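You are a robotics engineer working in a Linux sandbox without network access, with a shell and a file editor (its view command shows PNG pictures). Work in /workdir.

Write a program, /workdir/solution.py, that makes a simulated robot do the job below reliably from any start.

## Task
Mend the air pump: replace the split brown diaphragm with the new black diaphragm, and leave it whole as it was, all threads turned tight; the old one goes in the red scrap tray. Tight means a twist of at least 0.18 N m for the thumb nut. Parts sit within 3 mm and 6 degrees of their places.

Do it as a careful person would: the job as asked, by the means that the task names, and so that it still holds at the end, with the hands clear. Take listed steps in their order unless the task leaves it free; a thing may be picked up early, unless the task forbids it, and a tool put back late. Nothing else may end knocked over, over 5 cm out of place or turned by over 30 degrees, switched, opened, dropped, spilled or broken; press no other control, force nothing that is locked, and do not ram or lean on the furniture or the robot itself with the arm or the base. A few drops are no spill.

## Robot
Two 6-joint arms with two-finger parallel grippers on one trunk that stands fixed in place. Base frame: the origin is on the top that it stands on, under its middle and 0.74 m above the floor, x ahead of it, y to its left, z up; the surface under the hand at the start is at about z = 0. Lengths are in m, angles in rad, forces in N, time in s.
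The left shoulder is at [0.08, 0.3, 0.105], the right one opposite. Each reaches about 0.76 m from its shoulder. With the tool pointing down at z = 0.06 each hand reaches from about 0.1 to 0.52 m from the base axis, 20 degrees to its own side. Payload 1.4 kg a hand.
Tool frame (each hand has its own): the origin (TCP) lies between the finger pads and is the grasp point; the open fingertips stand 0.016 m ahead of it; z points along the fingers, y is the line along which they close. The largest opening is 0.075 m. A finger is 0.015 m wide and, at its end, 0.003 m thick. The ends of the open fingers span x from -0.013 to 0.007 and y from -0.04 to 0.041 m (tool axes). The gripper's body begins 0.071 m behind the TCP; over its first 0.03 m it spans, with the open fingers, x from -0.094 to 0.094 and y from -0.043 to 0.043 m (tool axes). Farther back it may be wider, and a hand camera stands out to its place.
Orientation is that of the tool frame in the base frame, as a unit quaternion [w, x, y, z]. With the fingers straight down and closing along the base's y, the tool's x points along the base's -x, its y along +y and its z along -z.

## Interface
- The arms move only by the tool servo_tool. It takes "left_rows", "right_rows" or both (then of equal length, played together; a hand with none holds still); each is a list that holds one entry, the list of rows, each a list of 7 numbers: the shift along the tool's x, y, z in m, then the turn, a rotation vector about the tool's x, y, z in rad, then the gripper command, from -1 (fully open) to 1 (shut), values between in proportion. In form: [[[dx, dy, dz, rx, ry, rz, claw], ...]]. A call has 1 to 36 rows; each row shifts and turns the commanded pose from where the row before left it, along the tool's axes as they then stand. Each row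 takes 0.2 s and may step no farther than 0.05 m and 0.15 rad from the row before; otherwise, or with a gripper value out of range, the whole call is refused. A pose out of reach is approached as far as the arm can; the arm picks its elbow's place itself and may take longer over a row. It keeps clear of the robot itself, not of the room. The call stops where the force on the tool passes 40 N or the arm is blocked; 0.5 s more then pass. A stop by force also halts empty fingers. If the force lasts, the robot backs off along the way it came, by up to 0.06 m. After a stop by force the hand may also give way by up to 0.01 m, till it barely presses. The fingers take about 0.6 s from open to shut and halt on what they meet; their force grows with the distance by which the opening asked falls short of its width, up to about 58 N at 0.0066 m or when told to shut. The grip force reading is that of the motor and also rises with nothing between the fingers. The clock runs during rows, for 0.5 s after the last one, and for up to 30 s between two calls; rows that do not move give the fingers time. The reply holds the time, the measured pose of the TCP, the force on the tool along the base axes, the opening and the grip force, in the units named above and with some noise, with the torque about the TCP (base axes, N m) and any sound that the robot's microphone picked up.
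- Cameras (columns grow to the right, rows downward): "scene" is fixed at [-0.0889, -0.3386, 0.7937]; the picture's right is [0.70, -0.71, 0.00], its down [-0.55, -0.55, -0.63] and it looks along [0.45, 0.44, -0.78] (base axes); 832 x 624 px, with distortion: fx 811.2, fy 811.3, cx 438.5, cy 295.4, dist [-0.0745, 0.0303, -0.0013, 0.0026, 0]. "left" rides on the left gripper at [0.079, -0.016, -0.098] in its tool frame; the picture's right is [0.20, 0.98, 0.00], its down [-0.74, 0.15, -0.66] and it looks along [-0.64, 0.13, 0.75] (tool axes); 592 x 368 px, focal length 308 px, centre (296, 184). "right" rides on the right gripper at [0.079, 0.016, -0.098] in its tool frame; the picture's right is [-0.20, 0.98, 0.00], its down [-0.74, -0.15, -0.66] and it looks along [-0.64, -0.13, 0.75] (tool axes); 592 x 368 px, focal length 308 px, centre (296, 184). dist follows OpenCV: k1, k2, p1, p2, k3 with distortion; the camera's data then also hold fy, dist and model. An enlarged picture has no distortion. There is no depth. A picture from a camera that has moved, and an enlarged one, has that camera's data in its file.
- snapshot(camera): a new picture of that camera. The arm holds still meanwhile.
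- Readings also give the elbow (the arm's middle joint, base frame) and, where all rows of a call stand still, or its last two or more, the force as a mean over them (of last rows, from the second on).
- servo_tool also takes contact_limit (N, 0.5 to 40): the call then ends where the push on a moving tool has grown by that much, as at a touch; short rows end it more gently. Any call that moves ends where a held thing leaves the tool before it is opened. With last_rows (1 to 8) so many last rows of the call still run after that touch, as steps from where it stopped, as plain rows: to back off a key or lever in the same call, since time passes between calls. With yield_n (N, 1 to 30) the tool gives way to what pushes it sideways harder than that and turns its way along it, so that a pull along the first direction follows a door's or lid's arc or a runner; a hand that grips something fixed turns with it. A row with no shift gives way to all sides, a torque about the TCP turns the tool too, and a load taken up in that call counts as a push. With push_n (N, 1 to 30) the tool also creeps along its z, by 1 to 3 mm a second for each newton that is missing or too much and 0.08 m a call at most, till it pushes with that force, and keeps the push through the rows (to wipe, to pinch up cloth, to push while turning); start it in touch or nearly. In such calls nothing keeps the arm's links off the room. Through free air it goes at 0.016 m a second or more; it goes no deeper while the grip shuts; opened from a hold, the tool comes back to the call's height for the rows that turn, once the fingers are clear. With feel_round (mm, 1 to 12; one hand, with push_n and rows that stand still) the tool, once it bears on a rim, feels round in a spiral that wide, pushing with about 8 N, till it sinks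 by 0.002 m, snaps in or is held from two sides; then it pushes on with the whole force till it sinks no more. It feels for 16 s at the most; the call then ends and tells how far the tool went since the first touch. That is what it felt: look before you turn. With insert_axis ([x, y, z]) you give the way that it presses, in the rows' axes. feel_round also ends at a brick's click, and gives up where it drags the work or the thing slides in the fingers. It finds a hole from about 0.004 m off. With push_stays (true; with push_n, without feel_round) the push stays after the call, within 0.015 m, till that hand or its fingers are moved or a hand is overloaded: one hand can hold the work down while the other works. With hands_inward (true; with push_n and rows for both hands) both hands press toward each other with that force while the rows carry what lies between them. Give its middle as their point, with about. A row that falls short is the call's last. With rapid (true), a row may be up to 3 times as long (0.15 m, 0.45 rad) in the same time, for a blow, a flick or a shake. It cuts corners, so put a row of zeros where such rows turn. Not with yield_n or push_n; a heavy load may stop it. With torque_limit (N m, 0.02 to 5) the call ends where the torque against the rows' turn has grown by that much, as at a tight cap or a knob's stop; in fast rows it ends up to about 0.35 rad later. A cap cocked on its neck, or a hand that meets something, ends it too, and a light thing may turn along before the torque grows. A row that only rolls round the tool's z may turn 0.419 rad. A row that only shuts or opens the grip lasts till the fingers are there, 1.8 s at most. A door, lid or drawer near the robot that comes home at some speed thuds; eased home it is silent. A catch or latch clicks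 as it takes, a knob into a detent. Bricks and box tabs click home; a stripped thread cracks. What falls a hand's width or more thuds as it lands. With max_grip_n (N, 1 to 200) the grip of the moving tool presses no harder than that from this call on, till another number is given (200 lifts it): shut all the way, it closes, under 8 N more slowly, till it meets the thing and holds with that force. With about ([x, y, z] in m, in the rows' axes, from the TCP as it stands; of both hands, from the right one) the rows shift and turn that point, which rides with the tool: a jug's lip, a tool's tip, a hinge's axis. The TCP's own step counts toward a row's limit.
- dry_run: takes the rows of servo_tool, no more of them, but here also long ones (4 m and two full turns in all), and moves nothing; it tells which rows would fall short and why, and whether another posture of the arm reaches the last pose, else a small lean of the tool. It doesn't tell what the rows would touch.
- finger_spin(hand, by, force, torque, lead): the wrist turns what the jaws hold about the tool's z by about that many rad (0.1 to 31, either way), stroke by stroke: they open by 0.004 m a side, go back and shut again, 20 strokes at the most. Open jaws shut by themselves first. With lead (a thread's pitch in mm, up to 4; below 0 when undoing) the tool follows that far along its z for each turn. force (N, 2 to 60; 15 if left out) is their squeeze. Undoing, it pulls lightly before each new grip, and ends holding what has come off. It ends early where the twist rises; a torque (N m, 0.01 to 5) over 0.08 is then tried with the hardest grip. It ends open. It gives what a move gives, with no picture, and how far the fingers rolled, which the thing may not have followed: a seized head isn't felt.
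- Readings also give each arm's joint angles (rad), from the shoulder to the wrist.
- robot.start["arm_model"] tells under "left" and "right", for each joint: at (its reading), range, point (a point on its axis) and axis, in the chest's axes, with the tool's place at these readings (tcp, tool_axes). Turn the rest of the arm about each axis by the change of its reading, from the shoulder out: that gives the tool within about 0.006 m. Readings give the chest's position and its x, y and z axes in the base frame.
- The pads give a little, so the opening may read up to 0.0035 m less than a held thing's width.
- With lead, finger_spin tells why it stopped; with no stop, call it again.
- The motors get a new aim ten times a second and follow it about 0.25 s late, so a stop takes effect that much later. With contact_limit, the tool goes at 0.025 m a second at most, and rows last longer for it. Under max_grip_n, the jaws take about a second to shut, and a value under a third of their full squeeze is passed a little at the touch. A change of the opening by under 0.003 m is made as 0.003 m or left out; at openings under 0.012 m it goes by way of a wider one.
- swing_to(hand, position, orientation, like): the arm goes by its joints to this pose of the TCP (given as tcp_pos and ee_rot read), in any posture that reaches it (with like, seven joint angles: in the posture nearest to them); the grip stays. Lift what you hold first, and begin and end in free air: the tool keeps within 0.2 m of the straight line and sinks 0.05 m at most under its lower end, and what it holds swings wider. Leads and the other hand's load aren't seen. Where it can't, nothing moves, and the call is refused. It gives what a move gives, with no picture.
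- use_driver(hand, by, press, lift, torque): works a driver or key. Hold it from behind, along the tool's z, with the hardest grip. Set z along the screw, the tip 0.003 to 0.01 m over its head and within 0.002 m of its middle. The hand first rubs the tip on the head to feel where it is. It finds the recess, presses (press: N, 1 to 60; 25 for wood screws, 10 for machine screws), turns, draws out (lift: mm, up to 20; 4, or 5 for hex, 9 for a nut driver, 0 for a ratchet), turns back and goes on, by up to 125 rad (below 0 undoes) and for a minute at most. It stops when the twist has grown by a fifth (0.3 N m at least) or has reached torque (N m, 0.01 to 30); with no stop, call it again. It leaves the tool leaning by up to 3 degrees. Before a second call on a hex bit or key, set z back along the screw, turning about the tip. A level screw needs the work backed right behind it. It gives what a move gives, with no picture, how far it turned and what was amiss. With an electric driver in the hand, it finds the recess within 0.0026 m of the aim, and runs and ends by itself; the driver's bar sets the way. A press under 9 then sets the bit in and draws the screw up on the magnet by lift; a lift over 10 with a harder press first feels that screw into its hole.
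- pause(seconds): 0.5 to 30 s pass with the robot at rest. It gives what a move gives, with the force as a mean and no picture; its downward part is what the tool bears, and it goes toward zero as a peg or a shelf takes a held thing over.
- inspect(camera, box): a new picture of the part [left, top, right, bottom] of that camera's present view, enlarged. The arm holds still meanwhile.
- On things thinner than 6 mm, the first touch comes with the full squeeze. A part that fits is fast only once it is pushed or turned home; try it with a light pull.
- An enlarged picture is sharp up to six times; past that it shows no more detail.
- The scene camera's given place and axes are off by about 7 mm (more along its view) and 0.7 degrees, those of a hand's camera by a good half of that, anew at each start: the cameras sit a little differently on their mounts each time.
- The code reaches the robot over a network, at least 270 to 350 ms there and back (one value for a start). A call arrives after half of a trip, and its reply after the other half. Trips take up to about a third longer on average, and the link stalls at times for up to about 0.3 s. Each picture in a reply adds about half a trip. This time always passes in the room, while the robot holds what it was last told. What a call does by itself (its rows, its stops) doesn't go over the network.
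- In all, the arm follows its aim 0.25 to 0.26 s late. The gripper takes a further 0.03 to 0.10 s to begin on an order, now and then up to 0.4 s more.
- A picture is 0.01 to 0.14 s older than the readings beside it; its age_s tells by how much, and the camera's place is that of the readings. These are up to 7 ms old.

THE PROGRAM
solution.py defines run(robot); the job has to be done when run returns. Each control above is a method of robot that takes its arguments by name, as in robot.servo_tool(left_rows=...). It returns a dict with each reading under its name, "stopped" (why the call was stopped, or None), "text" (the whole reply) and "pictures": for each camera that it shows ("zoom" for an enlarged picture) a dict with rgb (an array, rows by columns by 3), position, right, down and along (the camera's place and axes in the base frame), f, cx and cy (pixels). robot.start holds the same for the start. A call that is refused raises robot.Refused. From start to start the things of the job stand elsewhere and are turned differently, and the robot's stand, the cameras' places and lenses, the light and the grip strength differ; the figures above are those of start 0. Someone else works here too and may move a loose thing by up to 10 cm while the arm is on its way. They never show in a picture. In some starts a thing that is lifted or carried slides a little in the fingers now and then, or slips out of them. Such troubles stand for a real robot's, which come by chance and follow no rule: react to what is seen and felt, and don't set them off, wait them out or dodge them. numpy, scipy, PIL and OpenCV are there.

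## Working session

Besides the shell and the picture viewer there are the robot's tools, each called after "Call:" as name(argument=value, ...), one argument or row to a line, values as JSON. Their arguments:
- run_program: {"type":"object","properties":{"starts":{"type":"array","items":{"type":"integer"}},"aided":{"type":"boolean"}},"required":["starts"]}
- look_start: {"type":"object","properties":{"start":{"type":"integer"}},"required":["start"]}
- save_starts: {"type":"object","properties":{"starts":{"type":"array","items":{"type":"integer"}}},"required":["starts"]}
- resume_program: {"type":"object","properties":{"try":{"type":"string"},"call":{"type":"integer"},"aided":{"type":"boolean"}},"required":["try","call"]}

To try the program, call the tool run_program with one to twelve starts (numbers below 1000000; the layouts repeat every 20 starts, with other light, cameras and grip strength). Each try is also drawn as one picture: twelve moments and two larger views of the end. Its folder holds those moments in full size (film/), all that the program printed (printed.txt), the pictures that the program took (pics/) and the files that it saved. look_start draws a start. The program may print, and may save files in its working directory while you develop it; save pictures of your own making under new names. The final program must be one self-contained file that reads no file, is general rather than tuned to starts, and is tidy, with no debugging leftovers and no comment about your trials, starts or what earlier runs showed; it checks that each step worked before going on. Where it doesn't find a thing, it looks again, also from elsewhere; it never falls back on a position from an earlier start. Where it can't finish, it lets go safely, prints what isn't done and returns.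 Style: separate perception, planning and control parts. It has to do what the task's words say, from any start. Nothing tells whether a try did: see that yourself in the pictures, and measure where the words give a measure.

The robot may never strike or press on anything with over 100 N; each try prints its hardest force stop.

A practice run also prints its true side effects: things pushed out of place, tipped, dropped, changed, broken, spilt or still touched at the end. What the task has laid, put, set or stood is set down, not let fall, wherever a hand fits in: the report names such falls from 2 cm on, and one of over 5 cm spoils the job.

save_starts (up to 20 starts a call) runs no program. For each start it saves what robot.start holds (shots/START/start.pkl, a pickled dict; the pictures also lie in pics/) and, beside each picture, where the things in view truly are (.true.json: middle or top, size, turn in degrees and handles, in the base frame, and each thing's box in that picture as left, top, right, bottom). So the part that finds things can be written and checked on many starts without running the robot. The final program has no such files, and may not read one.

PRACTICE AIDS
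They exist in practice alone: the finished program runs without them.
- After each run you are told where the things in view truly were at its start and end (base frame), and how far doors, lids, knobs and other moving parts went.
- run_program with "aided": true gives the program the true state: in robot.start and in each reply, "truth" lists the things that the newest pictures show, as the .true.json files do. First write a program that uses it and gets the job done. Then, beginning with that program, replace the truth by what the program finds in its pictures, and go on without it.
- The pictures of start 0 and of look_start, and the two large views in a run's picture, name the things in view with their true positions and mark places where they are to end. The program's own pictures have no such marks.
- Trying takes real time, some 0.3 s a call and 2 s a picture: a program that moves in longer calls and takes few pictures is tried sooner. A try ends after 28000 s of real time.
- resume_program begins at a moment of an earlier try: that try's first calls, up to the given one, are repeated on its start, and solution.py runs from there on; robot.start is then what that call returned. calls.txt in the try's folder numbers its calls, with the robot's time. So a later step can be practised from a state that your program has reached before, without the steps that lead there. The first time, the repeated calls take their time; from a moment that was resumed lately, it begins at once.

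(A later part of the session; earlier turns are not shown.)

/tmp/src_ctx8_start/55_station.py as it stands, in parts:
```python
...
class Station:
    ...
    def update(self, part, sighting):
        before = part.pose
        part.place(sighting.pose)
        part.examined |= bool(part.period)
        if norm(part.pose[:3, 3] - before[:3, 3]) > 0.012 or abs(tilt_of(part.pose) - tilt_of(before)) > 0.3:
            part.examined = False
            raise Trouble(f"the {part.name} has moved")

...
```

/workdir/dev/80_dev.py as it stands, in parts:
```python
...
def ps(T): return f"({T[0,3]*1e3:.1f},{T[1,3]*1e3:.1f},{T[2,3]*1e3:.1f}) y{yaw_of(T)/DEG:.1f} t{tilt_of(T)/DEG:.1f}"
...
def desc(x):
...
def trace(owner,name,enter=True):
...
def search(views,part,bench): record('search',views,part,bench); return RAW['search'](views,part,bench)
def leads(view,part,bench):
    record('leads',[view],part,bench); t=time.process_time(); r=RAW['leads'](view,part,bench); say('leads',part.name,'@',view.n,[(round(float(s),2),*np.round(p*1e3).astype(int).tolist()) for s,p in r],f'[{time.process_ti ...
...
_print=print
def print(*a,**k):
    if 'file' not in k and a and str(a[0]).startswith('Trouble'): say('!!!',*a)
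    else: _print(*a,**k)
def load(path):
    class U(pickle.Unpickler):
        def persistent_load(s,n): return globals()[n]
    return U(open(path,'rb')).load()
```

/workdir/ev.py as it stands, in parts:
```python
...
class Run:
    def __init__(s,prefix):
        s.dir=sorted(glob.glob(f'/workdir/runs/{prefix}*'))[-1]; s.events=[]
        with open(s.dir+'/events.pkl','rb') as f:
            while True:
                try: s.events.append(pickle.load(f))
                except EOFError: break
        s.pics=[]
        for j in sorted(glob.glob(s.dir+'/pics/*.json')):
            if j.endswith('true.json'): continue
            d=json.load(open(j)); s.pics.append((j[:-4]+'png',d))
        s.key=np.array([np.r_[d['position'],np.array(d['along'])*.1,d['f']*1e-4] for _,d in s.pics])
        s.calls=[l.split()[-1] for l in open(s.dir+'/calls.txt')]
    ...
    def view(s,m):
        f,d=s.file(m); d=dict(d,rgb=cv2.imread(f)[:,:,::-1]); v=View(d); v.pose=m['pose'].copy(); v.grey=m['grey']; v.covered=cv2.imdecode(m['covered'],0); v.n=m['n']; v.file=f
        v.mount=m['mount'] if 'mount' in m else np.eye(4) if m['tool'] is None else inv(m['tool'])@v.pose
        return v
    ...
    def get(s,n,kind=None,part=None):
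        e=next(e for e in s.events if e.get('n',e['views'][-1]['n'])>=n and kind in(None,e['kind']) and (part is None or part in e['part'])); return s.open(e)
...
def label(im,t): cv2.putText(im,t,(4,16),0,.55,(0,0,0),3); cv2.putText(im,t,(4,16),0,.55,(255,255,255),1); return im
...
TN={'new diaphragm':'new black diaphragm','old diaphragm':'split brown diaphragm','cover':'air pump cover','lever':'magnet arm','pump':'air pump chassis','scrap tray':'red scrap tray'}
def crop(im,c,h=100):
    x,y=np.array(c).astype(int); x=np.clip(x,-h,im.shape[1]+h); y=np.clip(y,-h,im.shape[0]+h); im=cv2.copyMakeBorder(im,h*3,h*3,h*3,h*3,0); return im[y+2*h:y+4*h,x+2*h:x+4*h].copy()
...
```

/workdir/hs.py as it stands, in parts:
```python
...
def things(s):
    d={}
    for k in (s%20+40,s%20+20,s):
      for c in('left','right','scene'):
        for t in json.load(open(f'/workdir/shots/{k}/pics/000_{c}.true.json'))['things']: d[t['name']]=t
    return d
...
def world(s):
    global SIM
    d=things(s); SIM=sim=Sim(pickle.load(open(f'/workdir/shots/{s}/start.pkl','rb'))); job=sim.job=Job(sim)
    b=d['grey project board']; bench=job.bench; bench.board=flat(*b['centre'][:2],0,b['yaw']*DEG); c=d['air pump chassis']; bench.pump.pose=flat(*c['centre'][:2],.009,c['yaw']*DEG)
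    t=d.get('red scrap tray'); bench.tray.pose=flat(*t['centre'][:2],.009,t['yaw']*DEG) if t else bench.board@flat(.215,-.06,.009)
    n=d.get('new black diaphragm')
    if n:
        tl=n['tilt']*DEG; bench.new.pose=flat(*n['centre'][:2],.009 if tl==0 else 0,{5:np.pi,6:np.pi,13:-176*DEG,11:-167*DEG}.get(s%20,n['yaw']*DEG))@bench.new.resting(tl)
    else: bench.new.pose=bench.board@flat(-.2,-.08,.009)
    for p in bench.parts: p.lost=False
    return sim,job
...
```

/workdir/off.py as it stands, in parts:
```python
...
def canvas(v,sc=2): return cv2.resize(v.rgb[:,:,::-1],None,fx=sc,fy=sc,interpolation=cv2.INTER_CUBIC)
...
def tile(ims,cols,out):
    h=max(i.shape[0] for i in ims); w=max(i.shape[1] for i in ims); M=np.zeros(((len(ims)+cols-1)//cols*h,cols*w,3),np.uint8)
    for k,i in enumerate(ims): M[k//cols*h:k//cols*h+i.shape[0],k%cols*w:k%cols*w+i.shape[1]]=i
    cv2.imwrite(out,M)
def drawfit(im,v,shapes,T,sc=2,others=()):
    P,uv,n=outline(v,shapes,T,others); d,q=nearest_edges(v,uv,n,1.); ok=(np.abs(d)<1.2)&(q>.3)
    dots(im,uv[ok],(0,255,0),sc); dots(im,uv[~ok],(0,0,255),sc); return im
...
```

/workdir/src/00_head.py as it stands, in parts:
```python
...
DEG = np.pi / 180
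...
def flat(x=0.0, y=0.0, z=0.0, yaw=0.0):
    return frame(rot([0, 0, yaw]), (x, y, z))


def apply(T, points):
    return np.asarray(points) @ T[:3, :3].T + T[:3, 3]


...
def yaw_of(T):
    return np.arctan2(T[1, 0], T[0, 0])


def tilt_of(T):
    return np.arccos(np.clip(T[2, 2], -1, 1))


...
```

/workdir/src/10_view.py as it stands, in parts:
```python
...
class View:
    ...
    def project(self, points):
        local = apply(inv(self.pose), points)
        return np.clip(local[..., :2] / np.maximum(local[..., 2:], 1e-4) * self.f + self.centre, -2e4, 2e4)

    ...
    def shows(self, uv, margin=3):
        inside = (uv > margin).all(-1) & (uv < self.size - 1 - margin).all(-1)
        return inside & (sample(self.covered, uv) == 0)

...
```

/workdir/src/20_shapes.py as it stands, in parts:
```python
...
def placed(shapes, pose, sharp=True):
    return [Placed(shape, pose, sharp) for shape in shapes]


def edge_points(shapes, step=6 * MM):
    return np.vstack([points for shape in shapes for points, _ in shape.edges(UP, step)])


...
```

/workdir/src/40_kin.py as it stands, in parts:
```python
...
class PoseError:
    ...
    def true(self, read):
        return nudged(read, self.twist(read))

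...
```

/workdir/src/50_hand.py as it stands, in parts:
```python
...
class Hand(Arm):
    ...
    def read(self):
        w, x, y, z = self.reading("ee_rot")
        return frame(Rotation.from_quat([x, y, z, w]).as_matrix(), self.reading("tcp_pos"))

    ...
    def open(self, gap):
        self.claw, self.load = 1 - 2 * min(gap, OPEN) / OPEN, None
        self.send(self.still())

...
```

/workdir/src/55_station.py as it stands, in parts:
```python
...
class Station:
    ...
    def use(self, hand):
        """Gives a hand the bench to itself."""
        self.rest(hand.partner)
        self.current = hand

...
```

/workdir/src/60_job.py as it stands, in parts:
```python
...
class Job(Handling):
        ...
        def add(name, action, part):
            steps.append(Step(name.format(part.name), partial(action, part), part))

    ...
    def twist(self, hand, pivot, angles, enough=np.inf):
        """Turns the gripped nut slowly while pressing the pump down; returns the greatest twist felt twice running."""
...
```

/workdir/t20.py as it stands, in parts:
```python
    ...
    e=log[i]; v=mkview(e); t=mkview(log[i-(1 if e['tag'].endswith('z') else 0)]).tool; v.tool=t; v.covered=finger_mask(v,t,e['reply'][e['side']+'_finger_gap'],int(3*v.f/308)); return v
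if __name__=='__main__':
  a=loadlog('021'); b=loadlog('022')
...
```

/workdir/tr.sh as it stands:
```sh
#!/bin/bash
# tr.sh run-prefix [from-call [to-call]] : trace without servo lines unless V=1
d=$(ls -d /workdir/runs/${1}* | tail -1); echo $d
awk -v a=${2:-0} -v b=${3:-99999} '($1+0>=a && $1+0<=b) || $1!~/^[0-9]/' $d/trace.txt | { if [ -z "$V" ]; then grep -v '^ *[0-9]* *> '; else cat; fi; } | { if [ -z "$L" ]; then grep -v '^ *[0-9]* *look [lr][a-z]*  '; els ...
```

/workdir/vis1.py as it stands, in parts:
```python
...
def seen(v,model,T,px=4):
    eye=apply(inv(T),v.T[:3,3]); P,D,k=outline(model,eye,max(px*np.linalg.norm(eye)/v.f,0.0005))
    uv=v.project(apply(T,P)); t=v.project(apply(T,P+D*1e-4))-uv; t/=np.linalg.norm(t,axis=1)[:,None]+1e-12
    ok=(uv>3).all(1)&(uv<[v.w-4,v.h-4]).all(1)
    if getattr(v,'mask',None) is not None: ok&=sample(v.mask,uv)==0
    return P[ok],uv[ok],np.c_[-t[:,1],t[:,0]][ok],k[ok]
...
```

```bash
cd /workdir && cat > tw.py <<'E'
# tw.py RUN : torque readings of the tightening twists
import sys,glob,re
for d in sorted(glob.glob(f'/workdir/runs/{sys.argv[1]}*')):
    on=False; print(d.split('/')[-1]); line=''
    for l in open(d+'/trace.txt'):
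        if 'STEP' in l: tight='screw on' in l; line=''
        elif not 'tight' in dir() or not tight: continue
        elif 'torque_limit' in l: line+=' '+re.search(r'Mz (\S+)',l)[1]+('*'+re.search(r'row (\d+)',l)[1] if 'stopped' in l else '')
        elif ' seated ' in l and '[' in l: line+=' z'+l.split('[')[1].split()[2]
        elif ' twist ' in l: on=True; print(' ..',line[-60:]); line=''; print('  ',l.split()[0],'enough',l.split()[-1],end=': ')
        elif on and ' = ->' in l: on=False; print('=>',l.split()[-1])
        elif on and 'Mz' in l: print(round(100*float(re.search(r'Mz (\S+)',l)[1])),end=' ')
E
python3 tw.py 050; python3 tw.py 044
```

```text
050_start20
050_start25
 ..  z1. 0.07 z0.6 0.12 z0.3 0.0 z-0.1 -0.01 z-0.3 -0.12*8 z-0.8
   752 enough 0.36: 6 6 5 10 14 13 16 14 18 16 19 19 24 16 19 16 19 24 20 23 22 -4 -4 -5 2 -2 -4 -6  ..  z0.2
   782 enough 0.36: -3 32 17 20 20 24 20 21 21 23 25 27 28 30 33 36 35 39 37 -10 0 -4 0 -2 -4 -6 -4 2 -3 -1 2 2 2 1 16 18 34 34 31 35 29 0 -3 2 -8 4 -1 0 2 3 050_start27
 ..  z2.1 0.11 z1.8 0.06 z1.3 0.05 z0.6 0.11 z0.3 -0.07*12 z-0.3
   662 enough 0.35: -7 16 15 16 18 27 26 34 32 39 41 1 -2 -1 -4 -3 0 0 0 -3 -2 2 1 0 -6 -1 -1 -2 1 -2 -1 0 2 -8 -6 3 1 2 5 5 -1 0 -3 1 3 -2 2 4 0 -1 1 0 -1 1 -3 -4 4 1 8 -2 -5 0 -2 -2 -4 -1 -2 1 1 -2 1 1 -2 -1 3 5 -2 -5 -3 5 -10 -1 -5 1 -1 -1 5 -9 -4 5 -1 -6 -2 1 0 -4 -5  .. 8 z2.5 0.06 z2.4 0.08 z1.3 0.06 z0.8 0.08 z0.4 -0.13*12 z0.1
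   809 enough 0.36: -5 16 22 28 32 28 34 40 18 21 15 16 14 20 13 24 19 21 17 18 19 5 -1 2 050_start31
 .. 2 z2.5 0.11 z2. 0.08 z1.3 0.03 z0.9 0.11 z0.3 -0.09*12 z-0.3
   1425 enough 0.38: -3 19 14 9 19 22 31 33 33 38 33 42 42 8 4 5 1 1 -2 1 4 1 -2 -4 1 2 0 -3 -1 0 -3 1 0 -3 -5 -4 -3 -5 -2 2 1 -2 -2 5 0 -2 10 3 2 5 -5 2 0 -1 -1 2 0 -1 -2 -2 2 -1 -1 2 -3 0 -8 -3 -1 -1 1 1 2 0 -4 -2 -2 -2 2 1 4 -3 -3 0 3 3 1 -1 0 -2 -2 1 5 3 8 -1 2 -4 -5 -3 0 2 -2 0 1 -2 -2 -1 0 -1 3 4 -2 1 6 0 -1 5 -1 -2 1 2 0 3 3 -2 3 -1 -4 2 -1 4 -1 -2 -3 -5 -4 0 1 3 -3 -1 0 0 -6 -1 1 2 -6 0 -3 3 2 0 -3 4 3 -1 3 -1 0 0 -6 2 -3 -2 -11 -7 -1 0 2 1 -1 0 0 -4 4 9 1 0 -5 -1 4 0 -5 -3 1 4 0 1 -1 6 2 -2 4 2 -1 1 1 -1 3 -2 4 -4 4 -1 2 -2 -2 0 -3 -6 -4 -1 -1 -2 1 1 050_start33
050_start38
 ..  z2.2 0.07 z1.7 0.09 z1.2 0.07 z0.7 0.08 z0.1 -0.06*12 z-0.4
   623 enough 0.35: 0 19 24 28 32 35 44 42 12 2 0 -2 5 1 6 -2 2 -6 1 1 3 2 0 -1 3 0 4 2 2 -3 -1 7 0 1 1 -4 2 2 -3 2 -4 -5 3 -3 -8 1 0 2 -5 2 -5 -3 -1 4 -5 0 3 6 8 -4 -2 0 -1 -3 0 4 -1 0 4 -5 -4 0 -10 2 -3 1 -4 2 0 -1 2 -7 -6 2 0 -1  .. 2 z2.5 0.08 z2.2 0.1 z1.3 0.08 z0.8 0.05 z0.2 -0.04*12 z-0.1
   761 enough 0.36: -1 29 29 38 39 9 -3 -4 044_start32
 ..  z3.2 0.06 z2.9 0.04 z2.4 0.09 z1.6 0.08 z0.5 -0.05*12 z-0.4
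   548 enough 0.35: 8 30 35 39 5 0 4 2 5 1 0 0 3 -1 1 1 4 -1 1 -3 1 2 -4 -5 -1 1 -8 4 -5 1 3 0 -4 -2 3 -2 -6 2 -8 -2 5 0 -5 -2 1 -2 1 -10 -5 9 1 4 -7 -1 3 -2 -4 -5 -4 1 -5 -3 -2 4 -5 -6 0 1 2 -6 -1 0 -7 -5 -1 -2  ..  z2.9 0.06 z2.5 -0.01 z1.8 0.04 z1.3 0.08 z0.9 -0.07*12 z0.5
   658 enough 0.334999: 0 27 13 12 18 33 34 -2 -2 0 
```

```bash
cd /workdir && L=1 W=170 ./tr.sh 050_start31 1440 1532 | grep -v 'leads\|reach_for\|fetch\|line_up\|engage' | sed 's/innov \[[^]]*\]//' | cut -c1-150 | head -80
```

```text
/workdir/runs/050_start31
1441 === STEP 31 screw on and tighten the thumb nut 2 | real 3599s cpu 707s sim 3703s
1441 start_nut thumb nut 2
1442 plan thumb nut 2 -> transfer right c0.0 reach c0.0 (438.1,-210.3,9.0) y119.4 t0.0 tool[119.4 0. 0.] 
1442 pick thumb nut 2 transfer right c0.0 reach c0.0 (438.1,-210.3,9.0) y119.4 t0.0 tool[119.4 0. 0.]
1442 approach right thumb nut 2 (438.1,-210.3,28.5) y-60.6 t180.0
1444 look right [439.7 -209.8 84.4] [119.4 0.1 -0.7] 
1444 confirm thumb nut 2 L0.88 S0.74 n52 v1.00 (438.2,-210.4,9.0) y119.4 t0.0 d [0.1 -0.1 0.]
1446 look right [437.1 -211.5 50.1] [119.4 -0.1 0.] 
1446 confirm thumb nut 2 L0.87 S0.72 n58 v1.00 (438.1,-210.3,9.0) y119.4 t0.0 d [-0.1 0.1 0.]
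1451 look right [438.7 -211.6 28.] [119.2 0.1 -0.1] 
1451 confirm thumb nut 2 L0.80 S0.74 n68 v1.00 (438.3,-210.6,9.0) y119.4 t0.0 d [0.1 -0.3 0.]
1453 look right [438. -211.8 29.2] [119.2 0.1 -0.] 
1455 look right [437.1 -212.2 54.5] [119.3 0. 0.6]  load [162.5 90.7 -32.8]
1455 held thumb nut 2 gap24.9 [-0. 0. 20.3] L0.72 S0.66 n40 [-0.3 -0.1 -1.1 0.3] | slip L0.71 S0.67 n41 [-0.1 -0.1 -1.5 0.7]
1458 look right [280.9 -109.9 114.7] [57.4 -0.4 -0.2]  load [0. -0.8 28.5]
1459 held thumb nut 2 gap24.9 [-0. 0. 20.3] L0.80 S0.47 n121 [-0.2 -0. -0.9 0.4] | slip L0.79 S0.17 n43 BAD [0. 0. -3.2 -0.5]
1459 confirm pump L0.90 S0.63 n172 v0.48 (311.1,-157.8,9.0) y-66.2 t0.0 d [-1. 10.2 -3.5]
1459 stud [-66. 0. 58.] same
1462 look right [285.5 -98.4 106.9] [53.6 -0.5 -0.2]  load [1.3 0.8 20.6]
1463 held thumb nut 2 gap24.9 [-0. 0. 20.3] L0.81 S0.37 n94 [-0.2 -0.1 -0.7 -0.5] | slip L0.78 S0.13 n32 BAD [-0. -0.3 -3.1 0.]
1463 confirm pump L0.92 S0.50 n145 v0.39 (311.1,-158.1,9.0) y-66.4 t0.0 d [0. -0.3 -0.2]
1463 stud [-65.99 0.35 58.] 
1463 = -> (-66.0,0.3,58.0) y120.0 t0.0 [1.1s]
1463 feel_height right thumb nut 2 (285.0,-97.5,67.0) y53.6 t0.0
1467 look right [281.5 -94.8 92.4] [53.8 0.7 0.1]  load [-3.9 -1.9 5.8]
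1467 held thumb nut 2 gap24.9 [-0. 0. 20.3] L0.75 S0.74 n44 [-0.2 -0.1 -0.9 0.1] | slip L0.75 S0.66 n40 [-0.1 -0. -1.2 0.5]
1469 look right [286.3 -94.5 90.6] [53.4 -0.2 -0.]  load [-1.6 0.8 7.1]
1469 held thumb nut 2 gap24.9 [1.7 0.3 16.4] L0.70 S0.58 n33 [-0.1 -0.2 0.6 0.3] | slip L0.71 S0.62 n35 [-0. -0.1 0.7 0.8]
1469 = -> (285.0,-97.5,67.0) y53.6 t0.0 [1.7s]
1470 plan_strokes thumb nut 2 right -> strokes right c0.0 -61..139 lean0 
1472 look right [284.2 -98.2 88.3] [53.4 0.5 0.1] 
1475 look right [284.1 -98.5 90.8] [139.3 -0.2 -0.2] 
1475 confirm pump L0.88 S0.74 n186 v0.39 (311.6,-158.9,9.0) y-66.3 t0.0 d [0.5 -0.8 0.1]
1475 seated thumb nut 2 NONE
1475 !!! Trouble: the thumb nut 2 is not to be seen where it was.
1475 === STEP 32 find the thumb nut 2 | real 3655s cpu 712s sim 3748s
1475 make_safe 
1478 look right [270.9 -123.7 124.6] [60.7 -0.4 -0.1] 
1478 examine thumb nut 2 [169. -16. 11.]
1480 look right [170.9 -94.6 119.6] [88.8 0.3 -0.] 
1483 look right [92.2 1.8 123.] [-14.5 0. 0.1] 
1484 search thumb nut 2 -> L0.92 S0.50 n185 v1.00 (169.8,-15.4,-0.0) y7.6 t0.0 
1484 === STEP 33 screw on and tighten the thumb nut 2 | real 3677s cpu 717s sim 3769s
1484 start_nut thumb nut 2
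1485 plan thumb nut 2 -> transfer right c1.1 reach c1.1 (169.8,-15.4,-0.0) y97.6 t0.0 tool[97.6 0. -0.] 
1485 pick thumb nut 2 transfer right c1.1 reach c1.1 (169.8,-15.4,-0.0) y97.6 t0.0 tool[97.6 0. -0.]
1485 approach right thumb nut 2 (169.8,-15.4,19.5) y-82.4 t180.0
1487 look right [168.6 -13.8 71.1] [97.4 -0.1 0.] 
1487 confirm thumb nut 2 L0.90 S0.68 n48 v1.00 (169.9,-15.5,-0.0) y7.6 t0.0 d [0.1 -0.1 0.]
1489 look right [168.5 -16.1 41.2] [97.8 -0.3 -0.1] 
1489 confirm thumb nut 2 L0.88 S0.71 n57 v1.00 (170.2,-15.6,-0.0) y7.6 t0.0 d [0.3 -0.1 0.]
1493 look right [170.4 -16.6 17.9] [97.5 0.3 0.2] 
1493 confirm thumb nut 2 L0.86 S0.77 n71 v1.00 (170.2,-15.9,-0.0) y7.6 t0.0 d [0. -0.3 0.]
1495 look right [170.2 -16.8 18.4] [97.4 0.2 0.1] 
1497 look right [170.4 -16.4 46.2] [97.4 0.4 0.3]  load [-121.8 -72.1 -39.4]
1497 held thumb nut 2 gap24.6 [-0.6 -0. 18.6] L0.87 S0.74 n42 [-0.2 0. -0.8 0.5] | slip L0.87 S0.75 n44 [-0.1 0.1 -1. 0.8]
1500 look right [284.6 -98. 113.4] [53.6 -0.4 0.2]  load [-1.2 0.1 28.6]
1501 held thumb nut 2 gap24.6 [-0.6 -0. 18.6] L0.82 S0.39 n95 [-0.4 0.1 -0.5 0.3] | slip L0.79 S0.15 n37 BAD [-0. -0.3 -3.5 0.]
1501 confirm pump L0.91 S0.50 n163 v0.43 (311.2,-158.3,9.0) y-66.3 t0.0 d [-0.4 0.6 -0.]
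1501 stud [-65.99 0.35 58.] same
1503 look right [285.2 -98.6 106.2] [53.5 -0.2 0.2]  load [0.1 0.6 21.]
1504 held thumb nut 2 gap24.6 [-0.6 -0. 18.6] L0.82 S0.41 n101 [-0.3 -0. -0.5 0.5] | slip L0.76 S0.13 n31 BAD [-0. -0.3 -3.7 -0.2]
1504 confirm pump L0.93 S0.52 n158 v0.38 (311.2,-158.4,9.0) y-66.4 t0.0 d [0. -0. -0.1]
1504 stud [-65.99 0.35 58.] same
1504 = -> (-66.0,0.3,58.0) y120.0 t0.0 [1.0s]
1504 feel_height right thumb nut 2 (285.1,-97.8,67.0) y53.6 t0.0
1509 look right [284.2 -96.8 94.7] [53.1 -0.6 -0.1]  load [-1.7 0.4 9.7]
1509 held thumb nut 2 gap24.6 [-0.6 -0. 18.6] L0.78 S0.71 n40 [-0.2 0. -0.5 0.1] | slip L0.79 S0.70 n41 [-0.1 -0.1 -1.1 0.8]
1511 look right [283.9 -97.4 94.7] [53.5 -0.7 -0.2]  load [-1.3 0.4 9.]
1511 held thumb nut 2 gap24.6 [-1.2 -0.1 18.8] L0.79 S0.78 n44 [-0.2 0.1 -0.1 0.1] | slip L0.78 S0.83 n47 [-0.1 0. -0.6 1.1]
1513 look right [285. -99. 94.7] [53.5 -0.2 -0.1]  load [0.5 0.7 9.]
1513 held thumb nut 2 gap24.6 [-1.2 -0.1 18.8] L0.77 S0.69 n40 [-0.1 0. -0.1 0.2] | slip L0.77 S0.76 n43 [-0.1 0.1 -0.7 1.1]
1515 look right [285.2 -99.6 94.7] [53.3 0.5 0.1]  load [1.2 0.3 9.]
1515 held thumb nut 2 gap24.6 [-1.2 -0.1 18.8] L0.75 S0.70 n41 [-0.1 -0.1 -0.1 0.2] | slip L0.76 S0.77 n45 [-0. -0.1 -0.6 1.3]
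1517 look right [285.9 -98.9 94.7] [53.4 -0.4 0.]  load [0.8 1.5 9.1]
1517 held thumb nut 2 gap24.6 [-1.2 -0.1 18.8] L0.73 S0.74 n42 [-0.2 0. -0.3 0.4] | slip L0.73 S0.74 n42 [-0.1 0. -0.7 1.1]
1519 look right [285.1 -99.5 94.7] [53.3 -0.4 -0.]  load [1. 0.6 9.3]
1519 held thumb nut 2 gap24.6 [-1.2 -0.1 18.8] L0.75 S0.71 n40 [-0.1 0. -0.1 0.1] | slip L0.75 S0.71 n40 [-0. 0. -0.6 1.]
1521 look right [284.3 -100.2 94.7] [53.3 0.6 0.2]  load [1.3 -0.8 9.]
```

```bash
cd /workdir && cat > t68.py <<'E'
from ev import *
r=Run('050_start31')
ims=[]
for n in (1463,1504):
    views,part,b,e=r.get(n,'stud'); print(ps(b.pump.pose),[t for t in e['truth'] if 'pump c' in t['name']][:2], ps(b.board))
    for v in views:
        im=drawfit(canvas(v,1),v,b.pump.shapes,b.pump.pose,1,placed(part.shapes,part.pose)); ims.append(im)
tile(ims,2,'v/a.png')
E
python3 t68.py | cut -c1-600
```

```text
(311.1,-158.1,9.0) y-66.4 t0.0 [{'name': 'air pump chassis', 'centre': [0.329, -0.164, 0.043], 'size': [0.156, 0.056, 0.067], 'yaw': -64.0, 'tilt': 0, 'foot_top_z': [0.009, 0.076]}, {'name': 'air pump cover', 'centre': [0.33, -0.165, 0.049], 'size': [0.156, 0.056, 0.036], 'yaw': -64.0, 'tilt': 0, 'foot_top_z': [0.031, 0.067]}] (356.7,-117.1,0.0) y-90.6 t0.0
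(311.2,-158.4,9.0) y-66.4 t0.0 [{'name': 'air pump chassis', 'centre': [0.329, -0.164, 0.043], 'size': [0.156, 0.056, 0.067], 'yaw': -64.0, 'tilt': 0, 'foot_top_z': [0.009, 0.076]}, {'name': 'air pump cover', 'centre': [0.33, -0.165, 0.049], 'size': [0.156, 0.056, 0.036], 'yaw': -64.0, 'tilt': 0, 'foot_top_z': [0.031, 0.067]}] (356.7,-117.1,0.0) y-90.6 t0.0
```

View /workdir/v/a.png

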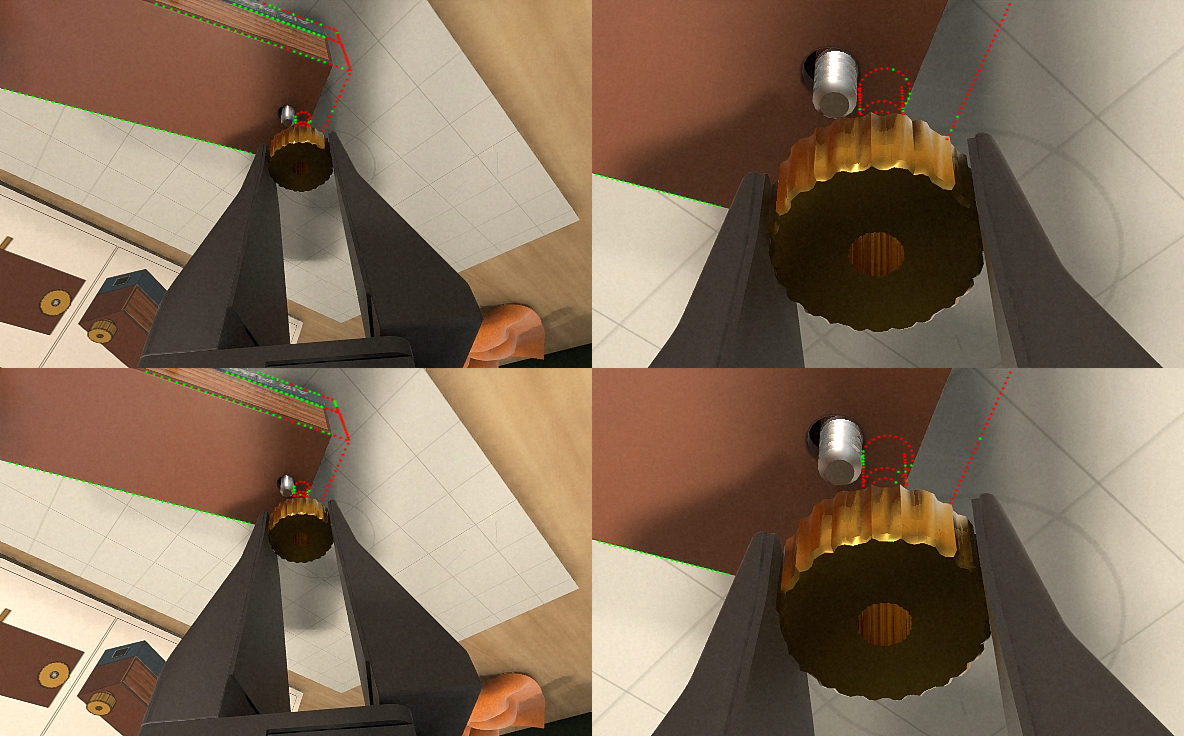

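```bash
cd /workdir && grep -h -A9 'feel_height' runs/050*/trace.txt runs/044*/trace.txt | grep 'look' | sed 's/.*load//' | awk 'NR%1==0' | tr '\n' ' ' | sed 's/  */ /g' | cut -c1-900; echo; grep -h ' stud ' runs/050_start{25,27,38}/trace.txt | sed 's/  */ /g' | tr '\n' ' '; echo; V=1 W=200 ./tr.sh 050_start31 50 110 | grep -v 'leads\|> [lr] .*gap [0-9.]* $' | head -50
```

```text
 [ 3.2 -2.7 8.7] [ 2.3 -2.8 9. ] [ 3. -2.6 9.1] [1. 1.7 9. ] [4.5 1.3 8.6] [2.4 1. 9. ] [ 0.6 -4.1 9.4] [ 0.8 -0.7 9. ] [-3.9 -1.9 5.8] [-1.6 0.8 7.1] [-1.7 0.4 9.7] [-1.3 0.4 9. ] [-0. 5.7 9.2] [2. 1. 9.] [-4.5 0.9 6.3] [-5.3 -0.7 9.2] [-5. -0.8 8.7] [ 0.6 -4.7 11.3] [-0. -3.5 8.9] [-0. -3.4 9.3] [1. 6.9 9.6] [2.3 3.2 8.9] [ 2.9 -3.4 8.9] [1.7 0.5 9. ] [-1.7 -0.9 8.9] [-0.8 -2. 9. ] [ 1.3 -0.3 8.8] [-2.1 5.3 7.2] [-3.3 2.5 9.1] [ 2.1 6.2 11.3] [2.5 2.4 8.9] [3.4 2.9 8. ] [-2. 1.9 8.9] [2.5 5.4 9.1] [-0. 1.6 9. ] [2.5 4.5 8.9] [ 0.6 -0.5 5.9] [5.7 6. 9.2] [ 0.3 -0.1 5.8] 

 591 stud [66.33 0.76 58. ]   595 stud [66.33 0.76 58. ] same  548 stud [65.63 0.6 58. ]   552 stud [65.53 0.53 58. ]   694 stud [-66. 0. 58.] same  697 stud [-65.69 0.23 58. ]   510 stud [66.86 0.35 58. ]   514 stud [66.99 0.1 58. ]   648 stud [-65.45 -0.67 58. ]   652 stud [-64.95 -0.84 58. ]  
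/workdir/runs/050_start31
  50 search new diaphragm -> None [1.0s]
  50 search new diaphragm -> None [1.9s]
  50 examine new diaphragm [287. -272. 23.]
  56 search new diaphragm -> None 
  56 search new diaphragm -> None [1.7s]
  56 examine new diaphragm [185. 52. 14.]
  62 search new diaphragm -> L0.75 S0.49 n243 v1.00 (181.3,53.8,9.6) y18.1 t46.2 [1.0s]
  62 === STEP 5 stand the new diaphragm in a free place | real 142s cpu 34s sim 142s
  62 park new diaphragm
  63 > dry left hand would fall short: row 8, 9, 10, 11 (row 8: the arm would meet the other arm; short by 0.057 m and 0.
  63 plan new diaphragm -> transfer left c4.5 reach c3.5 (181.3,53.8,9.6) y11.1 t46.2 tool[11.1 35. 0.] [3.2s]
  63 pick new diaphragm transfer left c4.5 reach c3.5 (181.3,53.8,9.6) y11.1 t46.2 tool[11.1 35. 0.]
  65 approach left new diaphragm (192.7,56.1,24.1) y-168.9 t145.0
  68 confirm new diaphragm L0.81 S0.52 n51 v1.00 (181.0,53.4,9.6) y18.7 t46.2 d [-0.2 -0.5 0.6]
  70 confirm new diaphragm L0.79 S0.53 n59 v1.00 (181.1,53.3,9.6) y19.2 t46.2 d [0.1 -0.1 0.5]
  72 confirm new diaphragm L0.81 S0.54 n67 v1.00 (181.4,53.0,9.6) y20.0 t46.2 d [0.3 -0.2 0.8]
  77 held new diaphragm gap15.3 [1.5 -0.1 18.7] L0.87 S0.43 n39 [0. 0. 1. 0.1] | slip L0.86 S0.43 n39 [-0. 0.1 1.3 0.]
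  77 reach_for left -> reach c1.0 (276.8,123.8,9.0) y-0.6 t0.0 tool[-2.4 -11.1 1.3] 
  77 set_down left reach c1.0 (276.8,123.8,9.0) y-0.6 t0.0 tool[-2.4 -11.1 1.3] 0.025
  79 held new diaphragm gap15.3 [1.5 -0.1 18.7] L0.86 S0.40 n36 [0. 0. 0.9 0.3] | slip L0.86 S0.41 n37 [-0. 0.1 0.8 0.8]
  83 !!! Trouble: the left hand does not get to its place.
  83 === STEP 6 take off the thumb nut 1 | real 183s cpu 39s sim 186s
  83 make_safe 
  84 park new diaphragm
  84 reach_for left -> reach c1.0 (276.8,123.8,9.0) y-120.6 t0.0 tool[-122.4 -11.3 1.3] 
  84 set_down left reach c1.0 (276.8,123.8,9.0) y-120.6 t0.0 tool[-122.4 -11.3 1.3] 0.025
  86 held new diaphragm gap15.3 [1.5 -0.1 18.7] L0.60 S0.16 n14 BAD [0.1 0. 0.6 -0.2] | slip L0.62 S0.10 n9 BAD [0. 0.1 0.4 -0.2]
  91 confirm new diaphragm L0.67 S0.25 n27 v1.00 BAD (275.5,123.3,9.0) y-120.6 t0.0 d [-1.3 -0.5 -0.]
  91 !!! Trouble: the new diaphragm is not to be seen where it was.
  91 === STEP 7 find the new diaphragm | real 203s cpu 40s sim 202s
  91 make_safe 
  94 examine new diaphragm [275. 124. 21.]
 101 search new diaphragm -> None [2.0s]
 101 search new diaphragm -> None [1.9s]
 101 examine new diaphragm [362. -193. 21.]
 108 search new diaphragm -> None [1.1s]
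 108 search new diaphragm -> None 
 108 examine new diaphragm [396. -220. 23.]
```

```bash
cd /workdir && cat > t69.py <<'E'
from ev import *
ims=[]
for run,n in (('050_start31',62),('050_start31',101),('050_start33',40)):
    r=Run(run); views,part,b,e=r.get(n,'search'); tr=[t for t in e['truth'] if 'new b' in t['name']]; print([(t['centre'],t['yaw'],t['tilt']) for t in tr])
    s=search(views,part,b) or search(views[::-1],part,b); print(desc(s))
    for v in views:
        im=canvas(v,1)
        if s: drawfit(im,v,part.shapes,s.pose,1)
        ims.append(im)
tile(ims,2,'v/a.png')
E
python3 t69.py | cut -c1-600
```

```text
[([0.19, 0.05, 0.01], 97.0, 131)]
L0.75 S0.49 n243 v1.00 (181.3,53.8,9.6) y18.1 t46.2
[([0.283, 0.124, 0.019], -42.0, 131)]
None
[([0.144, 0.306, 0.01], -122.0, 131)]
L0.58 S0.50 n118 v0.39 (205.3,-0.6,11.0) y49.8 t128.0
```

View /workdir/v/a.png

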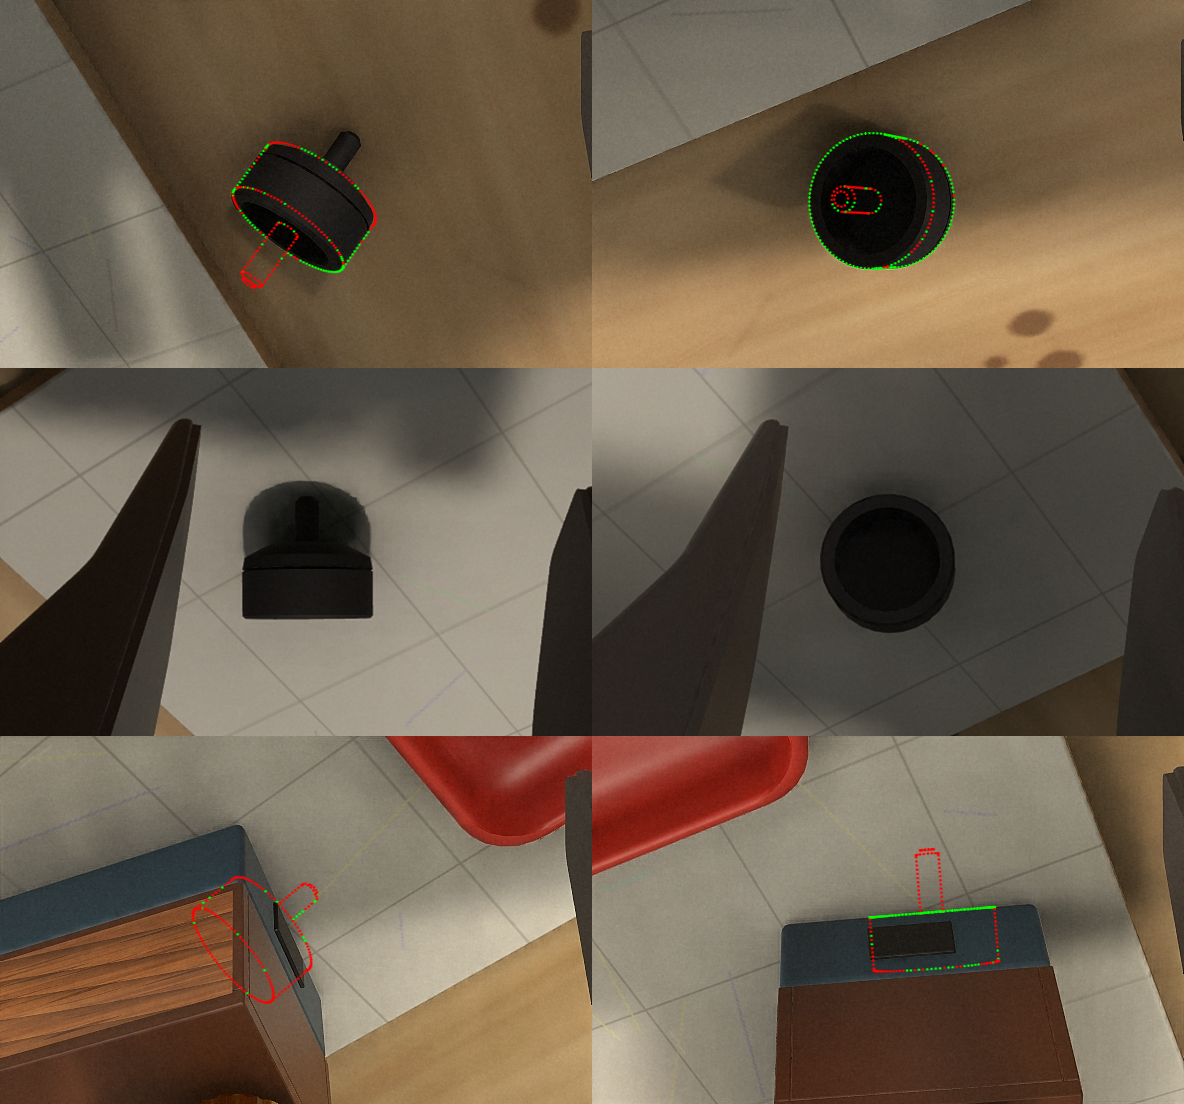

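```bash
cd /workdir
cat > sb.py <<'E'
# search / leads benchmark over recorded events: python3 sb.py build | search [name] | leads [name]
from ev import *
import copy as _c, multiprocessing as mp
TN.update({'thumb nut 1':'thumb nut','thumb nut 2':'thumb nut'})
def build():
    out=[]
    for d in sorted(glob.glob('runs/0*')):
        if int(d[5:8])<45 or not os.path.exists(d+'/events.pkl'): continue
        r=Run(d[5:]); s=int(d.split('start')[1]); known={}; seen=set()
        for k in (s%20+40,s%20+20,s%20):
            for c in('left','right','scene'):
                for t in json.load(open(f'shots/{k}/pics/000_{c}.true.json'))['things']: known[t['name']]=[t]
        for i,e in enumerate(r.events):
            tr=e['truth'] or []; tr=tr if isinstance(tr,list) else tr.get('things',[])
            for n in {t['name'] for t in tr}: known[n]=[t for t in tr if t['name']==n]
            if e['kind'] not in('search','leads','confirm'): continue
            key=(e['kind'],e['part'],frozenset(v['n'] for v in e['views']))
            if key in seen: continue
            seen.add(key); b=known['grey project board'][0]; B=e['bench']['board']; Tb=flat(*b['centre'][:2],0,b['yaw']*DEG)
            if B[:3,0]@Tb[:3,0]<0: Tb=Tb@flat(yaw=np.pi)
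            M=B@inv(Tb); out.append(dict(run=d[5:],i=i,kind=e['kind'],part=e['part'],n=e['n'],true=[(apply(M,t['centre']),t.get('tilt',0),t['yaw']*DEG+yaw_of(M)) for t in known.get(TN[e['part']],[])]))
    pickle.dump(out,open('sb.pkl','wb')); _print(Counter((o['kind'],o['part']) for o in out))
RUNS={}
def case(o):
    if o['run'] not in RUNS: RUNS[o['run']]=Run(o['run'])
    r=RUNS[o['run']]; return r.open(r.events[o['i']])
def centre(part,pose):
    if part.name=='pump': return apply(pose,[0,0,.0335])
    p=edge_points(part.shapes); return apply(pose,(p.min(0)+p.max(0))/2)
def one_search(o):
    views,part,b,e=case(o); t=time.process_time(); s=SEARCH(views,part,b); t=time.process_time()-t
    vis=any(all(v.shows(v.project(c[None]),25)[0] for v in views) for c,_,_ in o['true'])
    if s is None: return ('MISS' if vis else 'none'),'',t
    c,tl,yaw=min(o['true'],key=lambda x:norm(x[0]-centre(part,s.pose))); err=norm(c-centre(part,s.pose))*1e3
    return ('ok' if err<6.5 and abs(tilt_of(s.pose)/DEG-tl)<10 else 'POSE' if err<20 else 'FALSE'),f'{desc(s)} err{err:.0f} tilt{tl}',t
def one_leads(o):
    (view,),part,b,e=case(o); t=time.process_time(); L=leads(view,part,b); t=time.process_time()-t
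    vis=any(view.shows(view.project(c[None]),15)[0] and norm(c-view.eye)<.4 for c,_,_ in o['true'])
    d=lambda p:min([norm((c-p)[:2]) for c,_,_ in o['true']],default=1)
    return vis,max([s for s,p in L if d(p)<.025],default=0),[s for s,p in L if d(p)>.04],t
def SEARCH(views,part,b): return search(views,part,b) or (search(views[::-1],part,b) if 'views[::-1], part' in open('src/55_station.py').read() else None)
def cases(kind,name=''): return [o for o in pickle.load(open('sb.pkl','rb')) if o['kind']==kind and name in o['part']]
if __name__=='__main__':
    mode=sys.argv[1]; name=sys.argv[2] if len(sys.argv)>2 else ''
    if mode=='build': build()
    else:
        C=cases(mode,name)[::int(os.environ.get('K',1))]
        with mp.Pool(2) as p: R=p.map(one_search if mode=='search' else one_leads,C,4)
        pickle.dump(list(zip(C,R)),open(f'sb_{mode}.pkl','wb'))
        if mode=='search':
            _print(Counter(r[0] for r in R),'time',np.round(np.percentile([r[2] for r in R],[50,100]),1))
            for o,r in [(o,r) for o,r in zip(C,R) if r[0].isupper()][:int(os.environ.get('N',16))]: _print(o['run'],o['n'],o['part'][:7],r[0],r[1])
        else:
            T=np.array([r[1] for r in R if r[0]]); F=np.array([s for r in R for s in r[2]])
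            _print(len(R),'views; true',len(T),np.round(np.percentile(T,[5,10,25,50,75]),2),'time',np.round(np.mean([r[3] for r in R]),2))
            _print(' '.join(f'>{x:.1f}: {(T>x).mean():.2f}/{(F>x).sum()}' for x in np.arange(.3,1.21,.1)))
E
python3 sb.py build; time timeout 550 python3 sb.py search
```

```text
Traceback (most recent call last):
  File "/workdir/sb.py", line 45, in <module>
    if mode=='build': build()
                      ~~~~~^^
  File "/workdir/sb.py", line 22, in build
    pickle.dump(out,open('sb.pkl','wb')); _print(Counter((o['kind'],o['part']) for o in out))
                                          ^^^^^^
NameError: name '_print' is not defined. Did you mean: 'print'?
Traceback (most recent call last):
  File "/workdir/sb.py", line 51, in <module>
    _print(Counter(r[0] for r in R),'time',np.round(np.percentile([r[2] for r in R],[50,100]),1))
    ^^^^^^
NameError: name '_print' is not defined. Did you mean: 'print'?

real	2m29.708s
user	4m50.327s
sys	0m1.905s
```

```bash
cd /workdir && sed -i 's/_print(/print(/g' sb.py && python3 - <<'E'
import re
s=open('/workdir/sb.py').read()
s=s.replace("""        with mp.Pool(2) as p: R=p.map(one_search if mode=='search' else one_leads,C,4)
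        pickle.dump(list(zip(C,R)),open(f'sb_{mode}.pkl','wb'))
""","""        if os.environ.get('OLD'): C,R=zip(*pickle.load(open(f'sb_{mode}.pkl','rb')))
        else:
            with mp.Pool(2) as p: R=p.map(one_search if mode=='search' else one_leads,C,4)
            pickle.dump(list(zip(C,R)),open(f'sb_{mode}.pkl','wb'))
""")
open('/workdir/sb.py','w').write(s)
E
python3 sb.py build; OLD=1 N=40 python3 sb.py search | cut -c1-130; K=2 python3 sb.py leads new
```

```text
Counter({('leads', 'new diaphragm'): 570, ('confirm', 'pump'): 345, ('search', 'new diaphragm'): 177, ('confirm', 'new diaphragm'): 112, ('leads', 'scrap tray'): 89, ('leads', 'pump'): 53, ('search', 'pump'): 21, ('confirm', 'thumb nut 2'): 21, ('search', 'scrap tray'): 19, ('confirm', 'cover'): 16, ('confirm', 'lever'): 15, ('confirm', 'thumb nut 1'): 15, ('confirm', 'scrap tray'): 6, ('confirm', 'old diaphragm'): 6, ('leads', 'lever'): 4, ('search', 'lever'): 2, ('leads', 'thumb nut 1'): 1, ('search', 'thumb nut 1'): 1, ('leads', 'cover'): 1, ('leads', 'thumb nut 2'): 1, ('search', 'thumb nut 2'): 1})
Counter({'none': 133, 'ok': 61, 'MISS': 20, 'FALSE': 4, 'POSE': 3}) time [1.2 5.8]
047_start25 27 pump POSE L0.70 S0.62 n391 v0.93 (343.7,123.5,9.0) y148.4 t0.0 err7 tilt0
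047_start31 68 new dia MISS 
047_start31 124 new dia MISS 
047_start31 149 new dia MISS 
047_start31 230 new dia MISS 
050_start20 160 new dia MISS 
050_start31 62 new dia POSE L0.75 S0.49 n243 v1.00 (181.3,53.8,9.6) y18.1 t46.2 err13 tilt131
050_start31 101 new dia MISS 
050_start31 250 new dia MISS 
050_start31 397 new dia MISS 
050_start31 422 new dia FALSE L0.68 S0.54 n63 v0.33 (348.5,-222.9,16.1) y64.2 t110.9 err366 tilt131
050_start31 436 new dia MISS 
050_start31 580 new dia MISS 
050_start31 612 new dia FALSE L0.72 S0.54 n34 v0.32 (340.1,-311.8,22.3) y-4.1 t83.3 err443 tilt131
050_start31 673 new dia MISS 
050_start31 719 new dia FALSE L0.87 S0.53 n146 v0.41 (356.2,-347.0,48.4) y117.0 t81.8 err477 tilt131
050_start31 734 new dia MISS 
050_start31 831 new dia FALSE L0.75 S0.41 n115 v0.32 (347.0,-370.3,56.8) y-81.6 t90.6 err499 tilt131
050_start33 94 new dia MISS 
050_start33 120 new dia MISS 
050_start33 148 new dia MISS 
050_start33 268 new dia MISS 
050_start33 287 new dia MISS 
050_start33 305 new dia POSE L0.72 S0.41 n205 v1.00 (298.2,169.8,15.2) y59.9 t32.9 err10 tilt131
050_start33 365 new dia MISS 
050_start33 447 new dia MISS 
050_start33 600 new dia MISS 
285 views; true 64 [0.67 0.71 0.77 0.82 0.87] time 0.16
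>0.3: 0.98/386 >0.4: 0.98/272 >0.5: 0.98/151 >0.6: 0.98/59 >0.7: 0.92/15 >0.8: 0.62/3 >0.9: 0.12/0 >1.0: 0.00/0 >1.1: 0.00/0 >1.2: 0.00/0
```

```bash
cd /workdir && cat > sv.py <<'E'
# view the failing cases of the last search benchmark
from sb import *
ims=[]
for o,r in [x for x in pickle.load(open('sb_search.pkl','rb')) if x[1][0] in sys.argv[1].split(',')][int(sys.argv[2]) if len(sys.argv)>2 else 0:][:24]:
    views,part,b,e=case(o); s=SEARCH(views,part,b) if r[0]!='MISS' else None; c=o['true'][0][0] if s is None else centre(part,s.pose)
    for k,v in enumerate(views[:2]):
        im=canvas(v,1)
        if s: drawfit(im,v,part.shapes,s.pose,1)
        im=(255*(im/255.)**.7).astype(np.uint8); ims.append(label(cv2.resize(crop(im,v.project(c),130),(170,170),interpolation=cv2.INTER_AREA),f"{o['run'][-2:]} {o['n']}" if k==0 else ''))
tile(ims,8,'v/a.png')
E
python3 sv.py MISS
```

```text
(no output)
```

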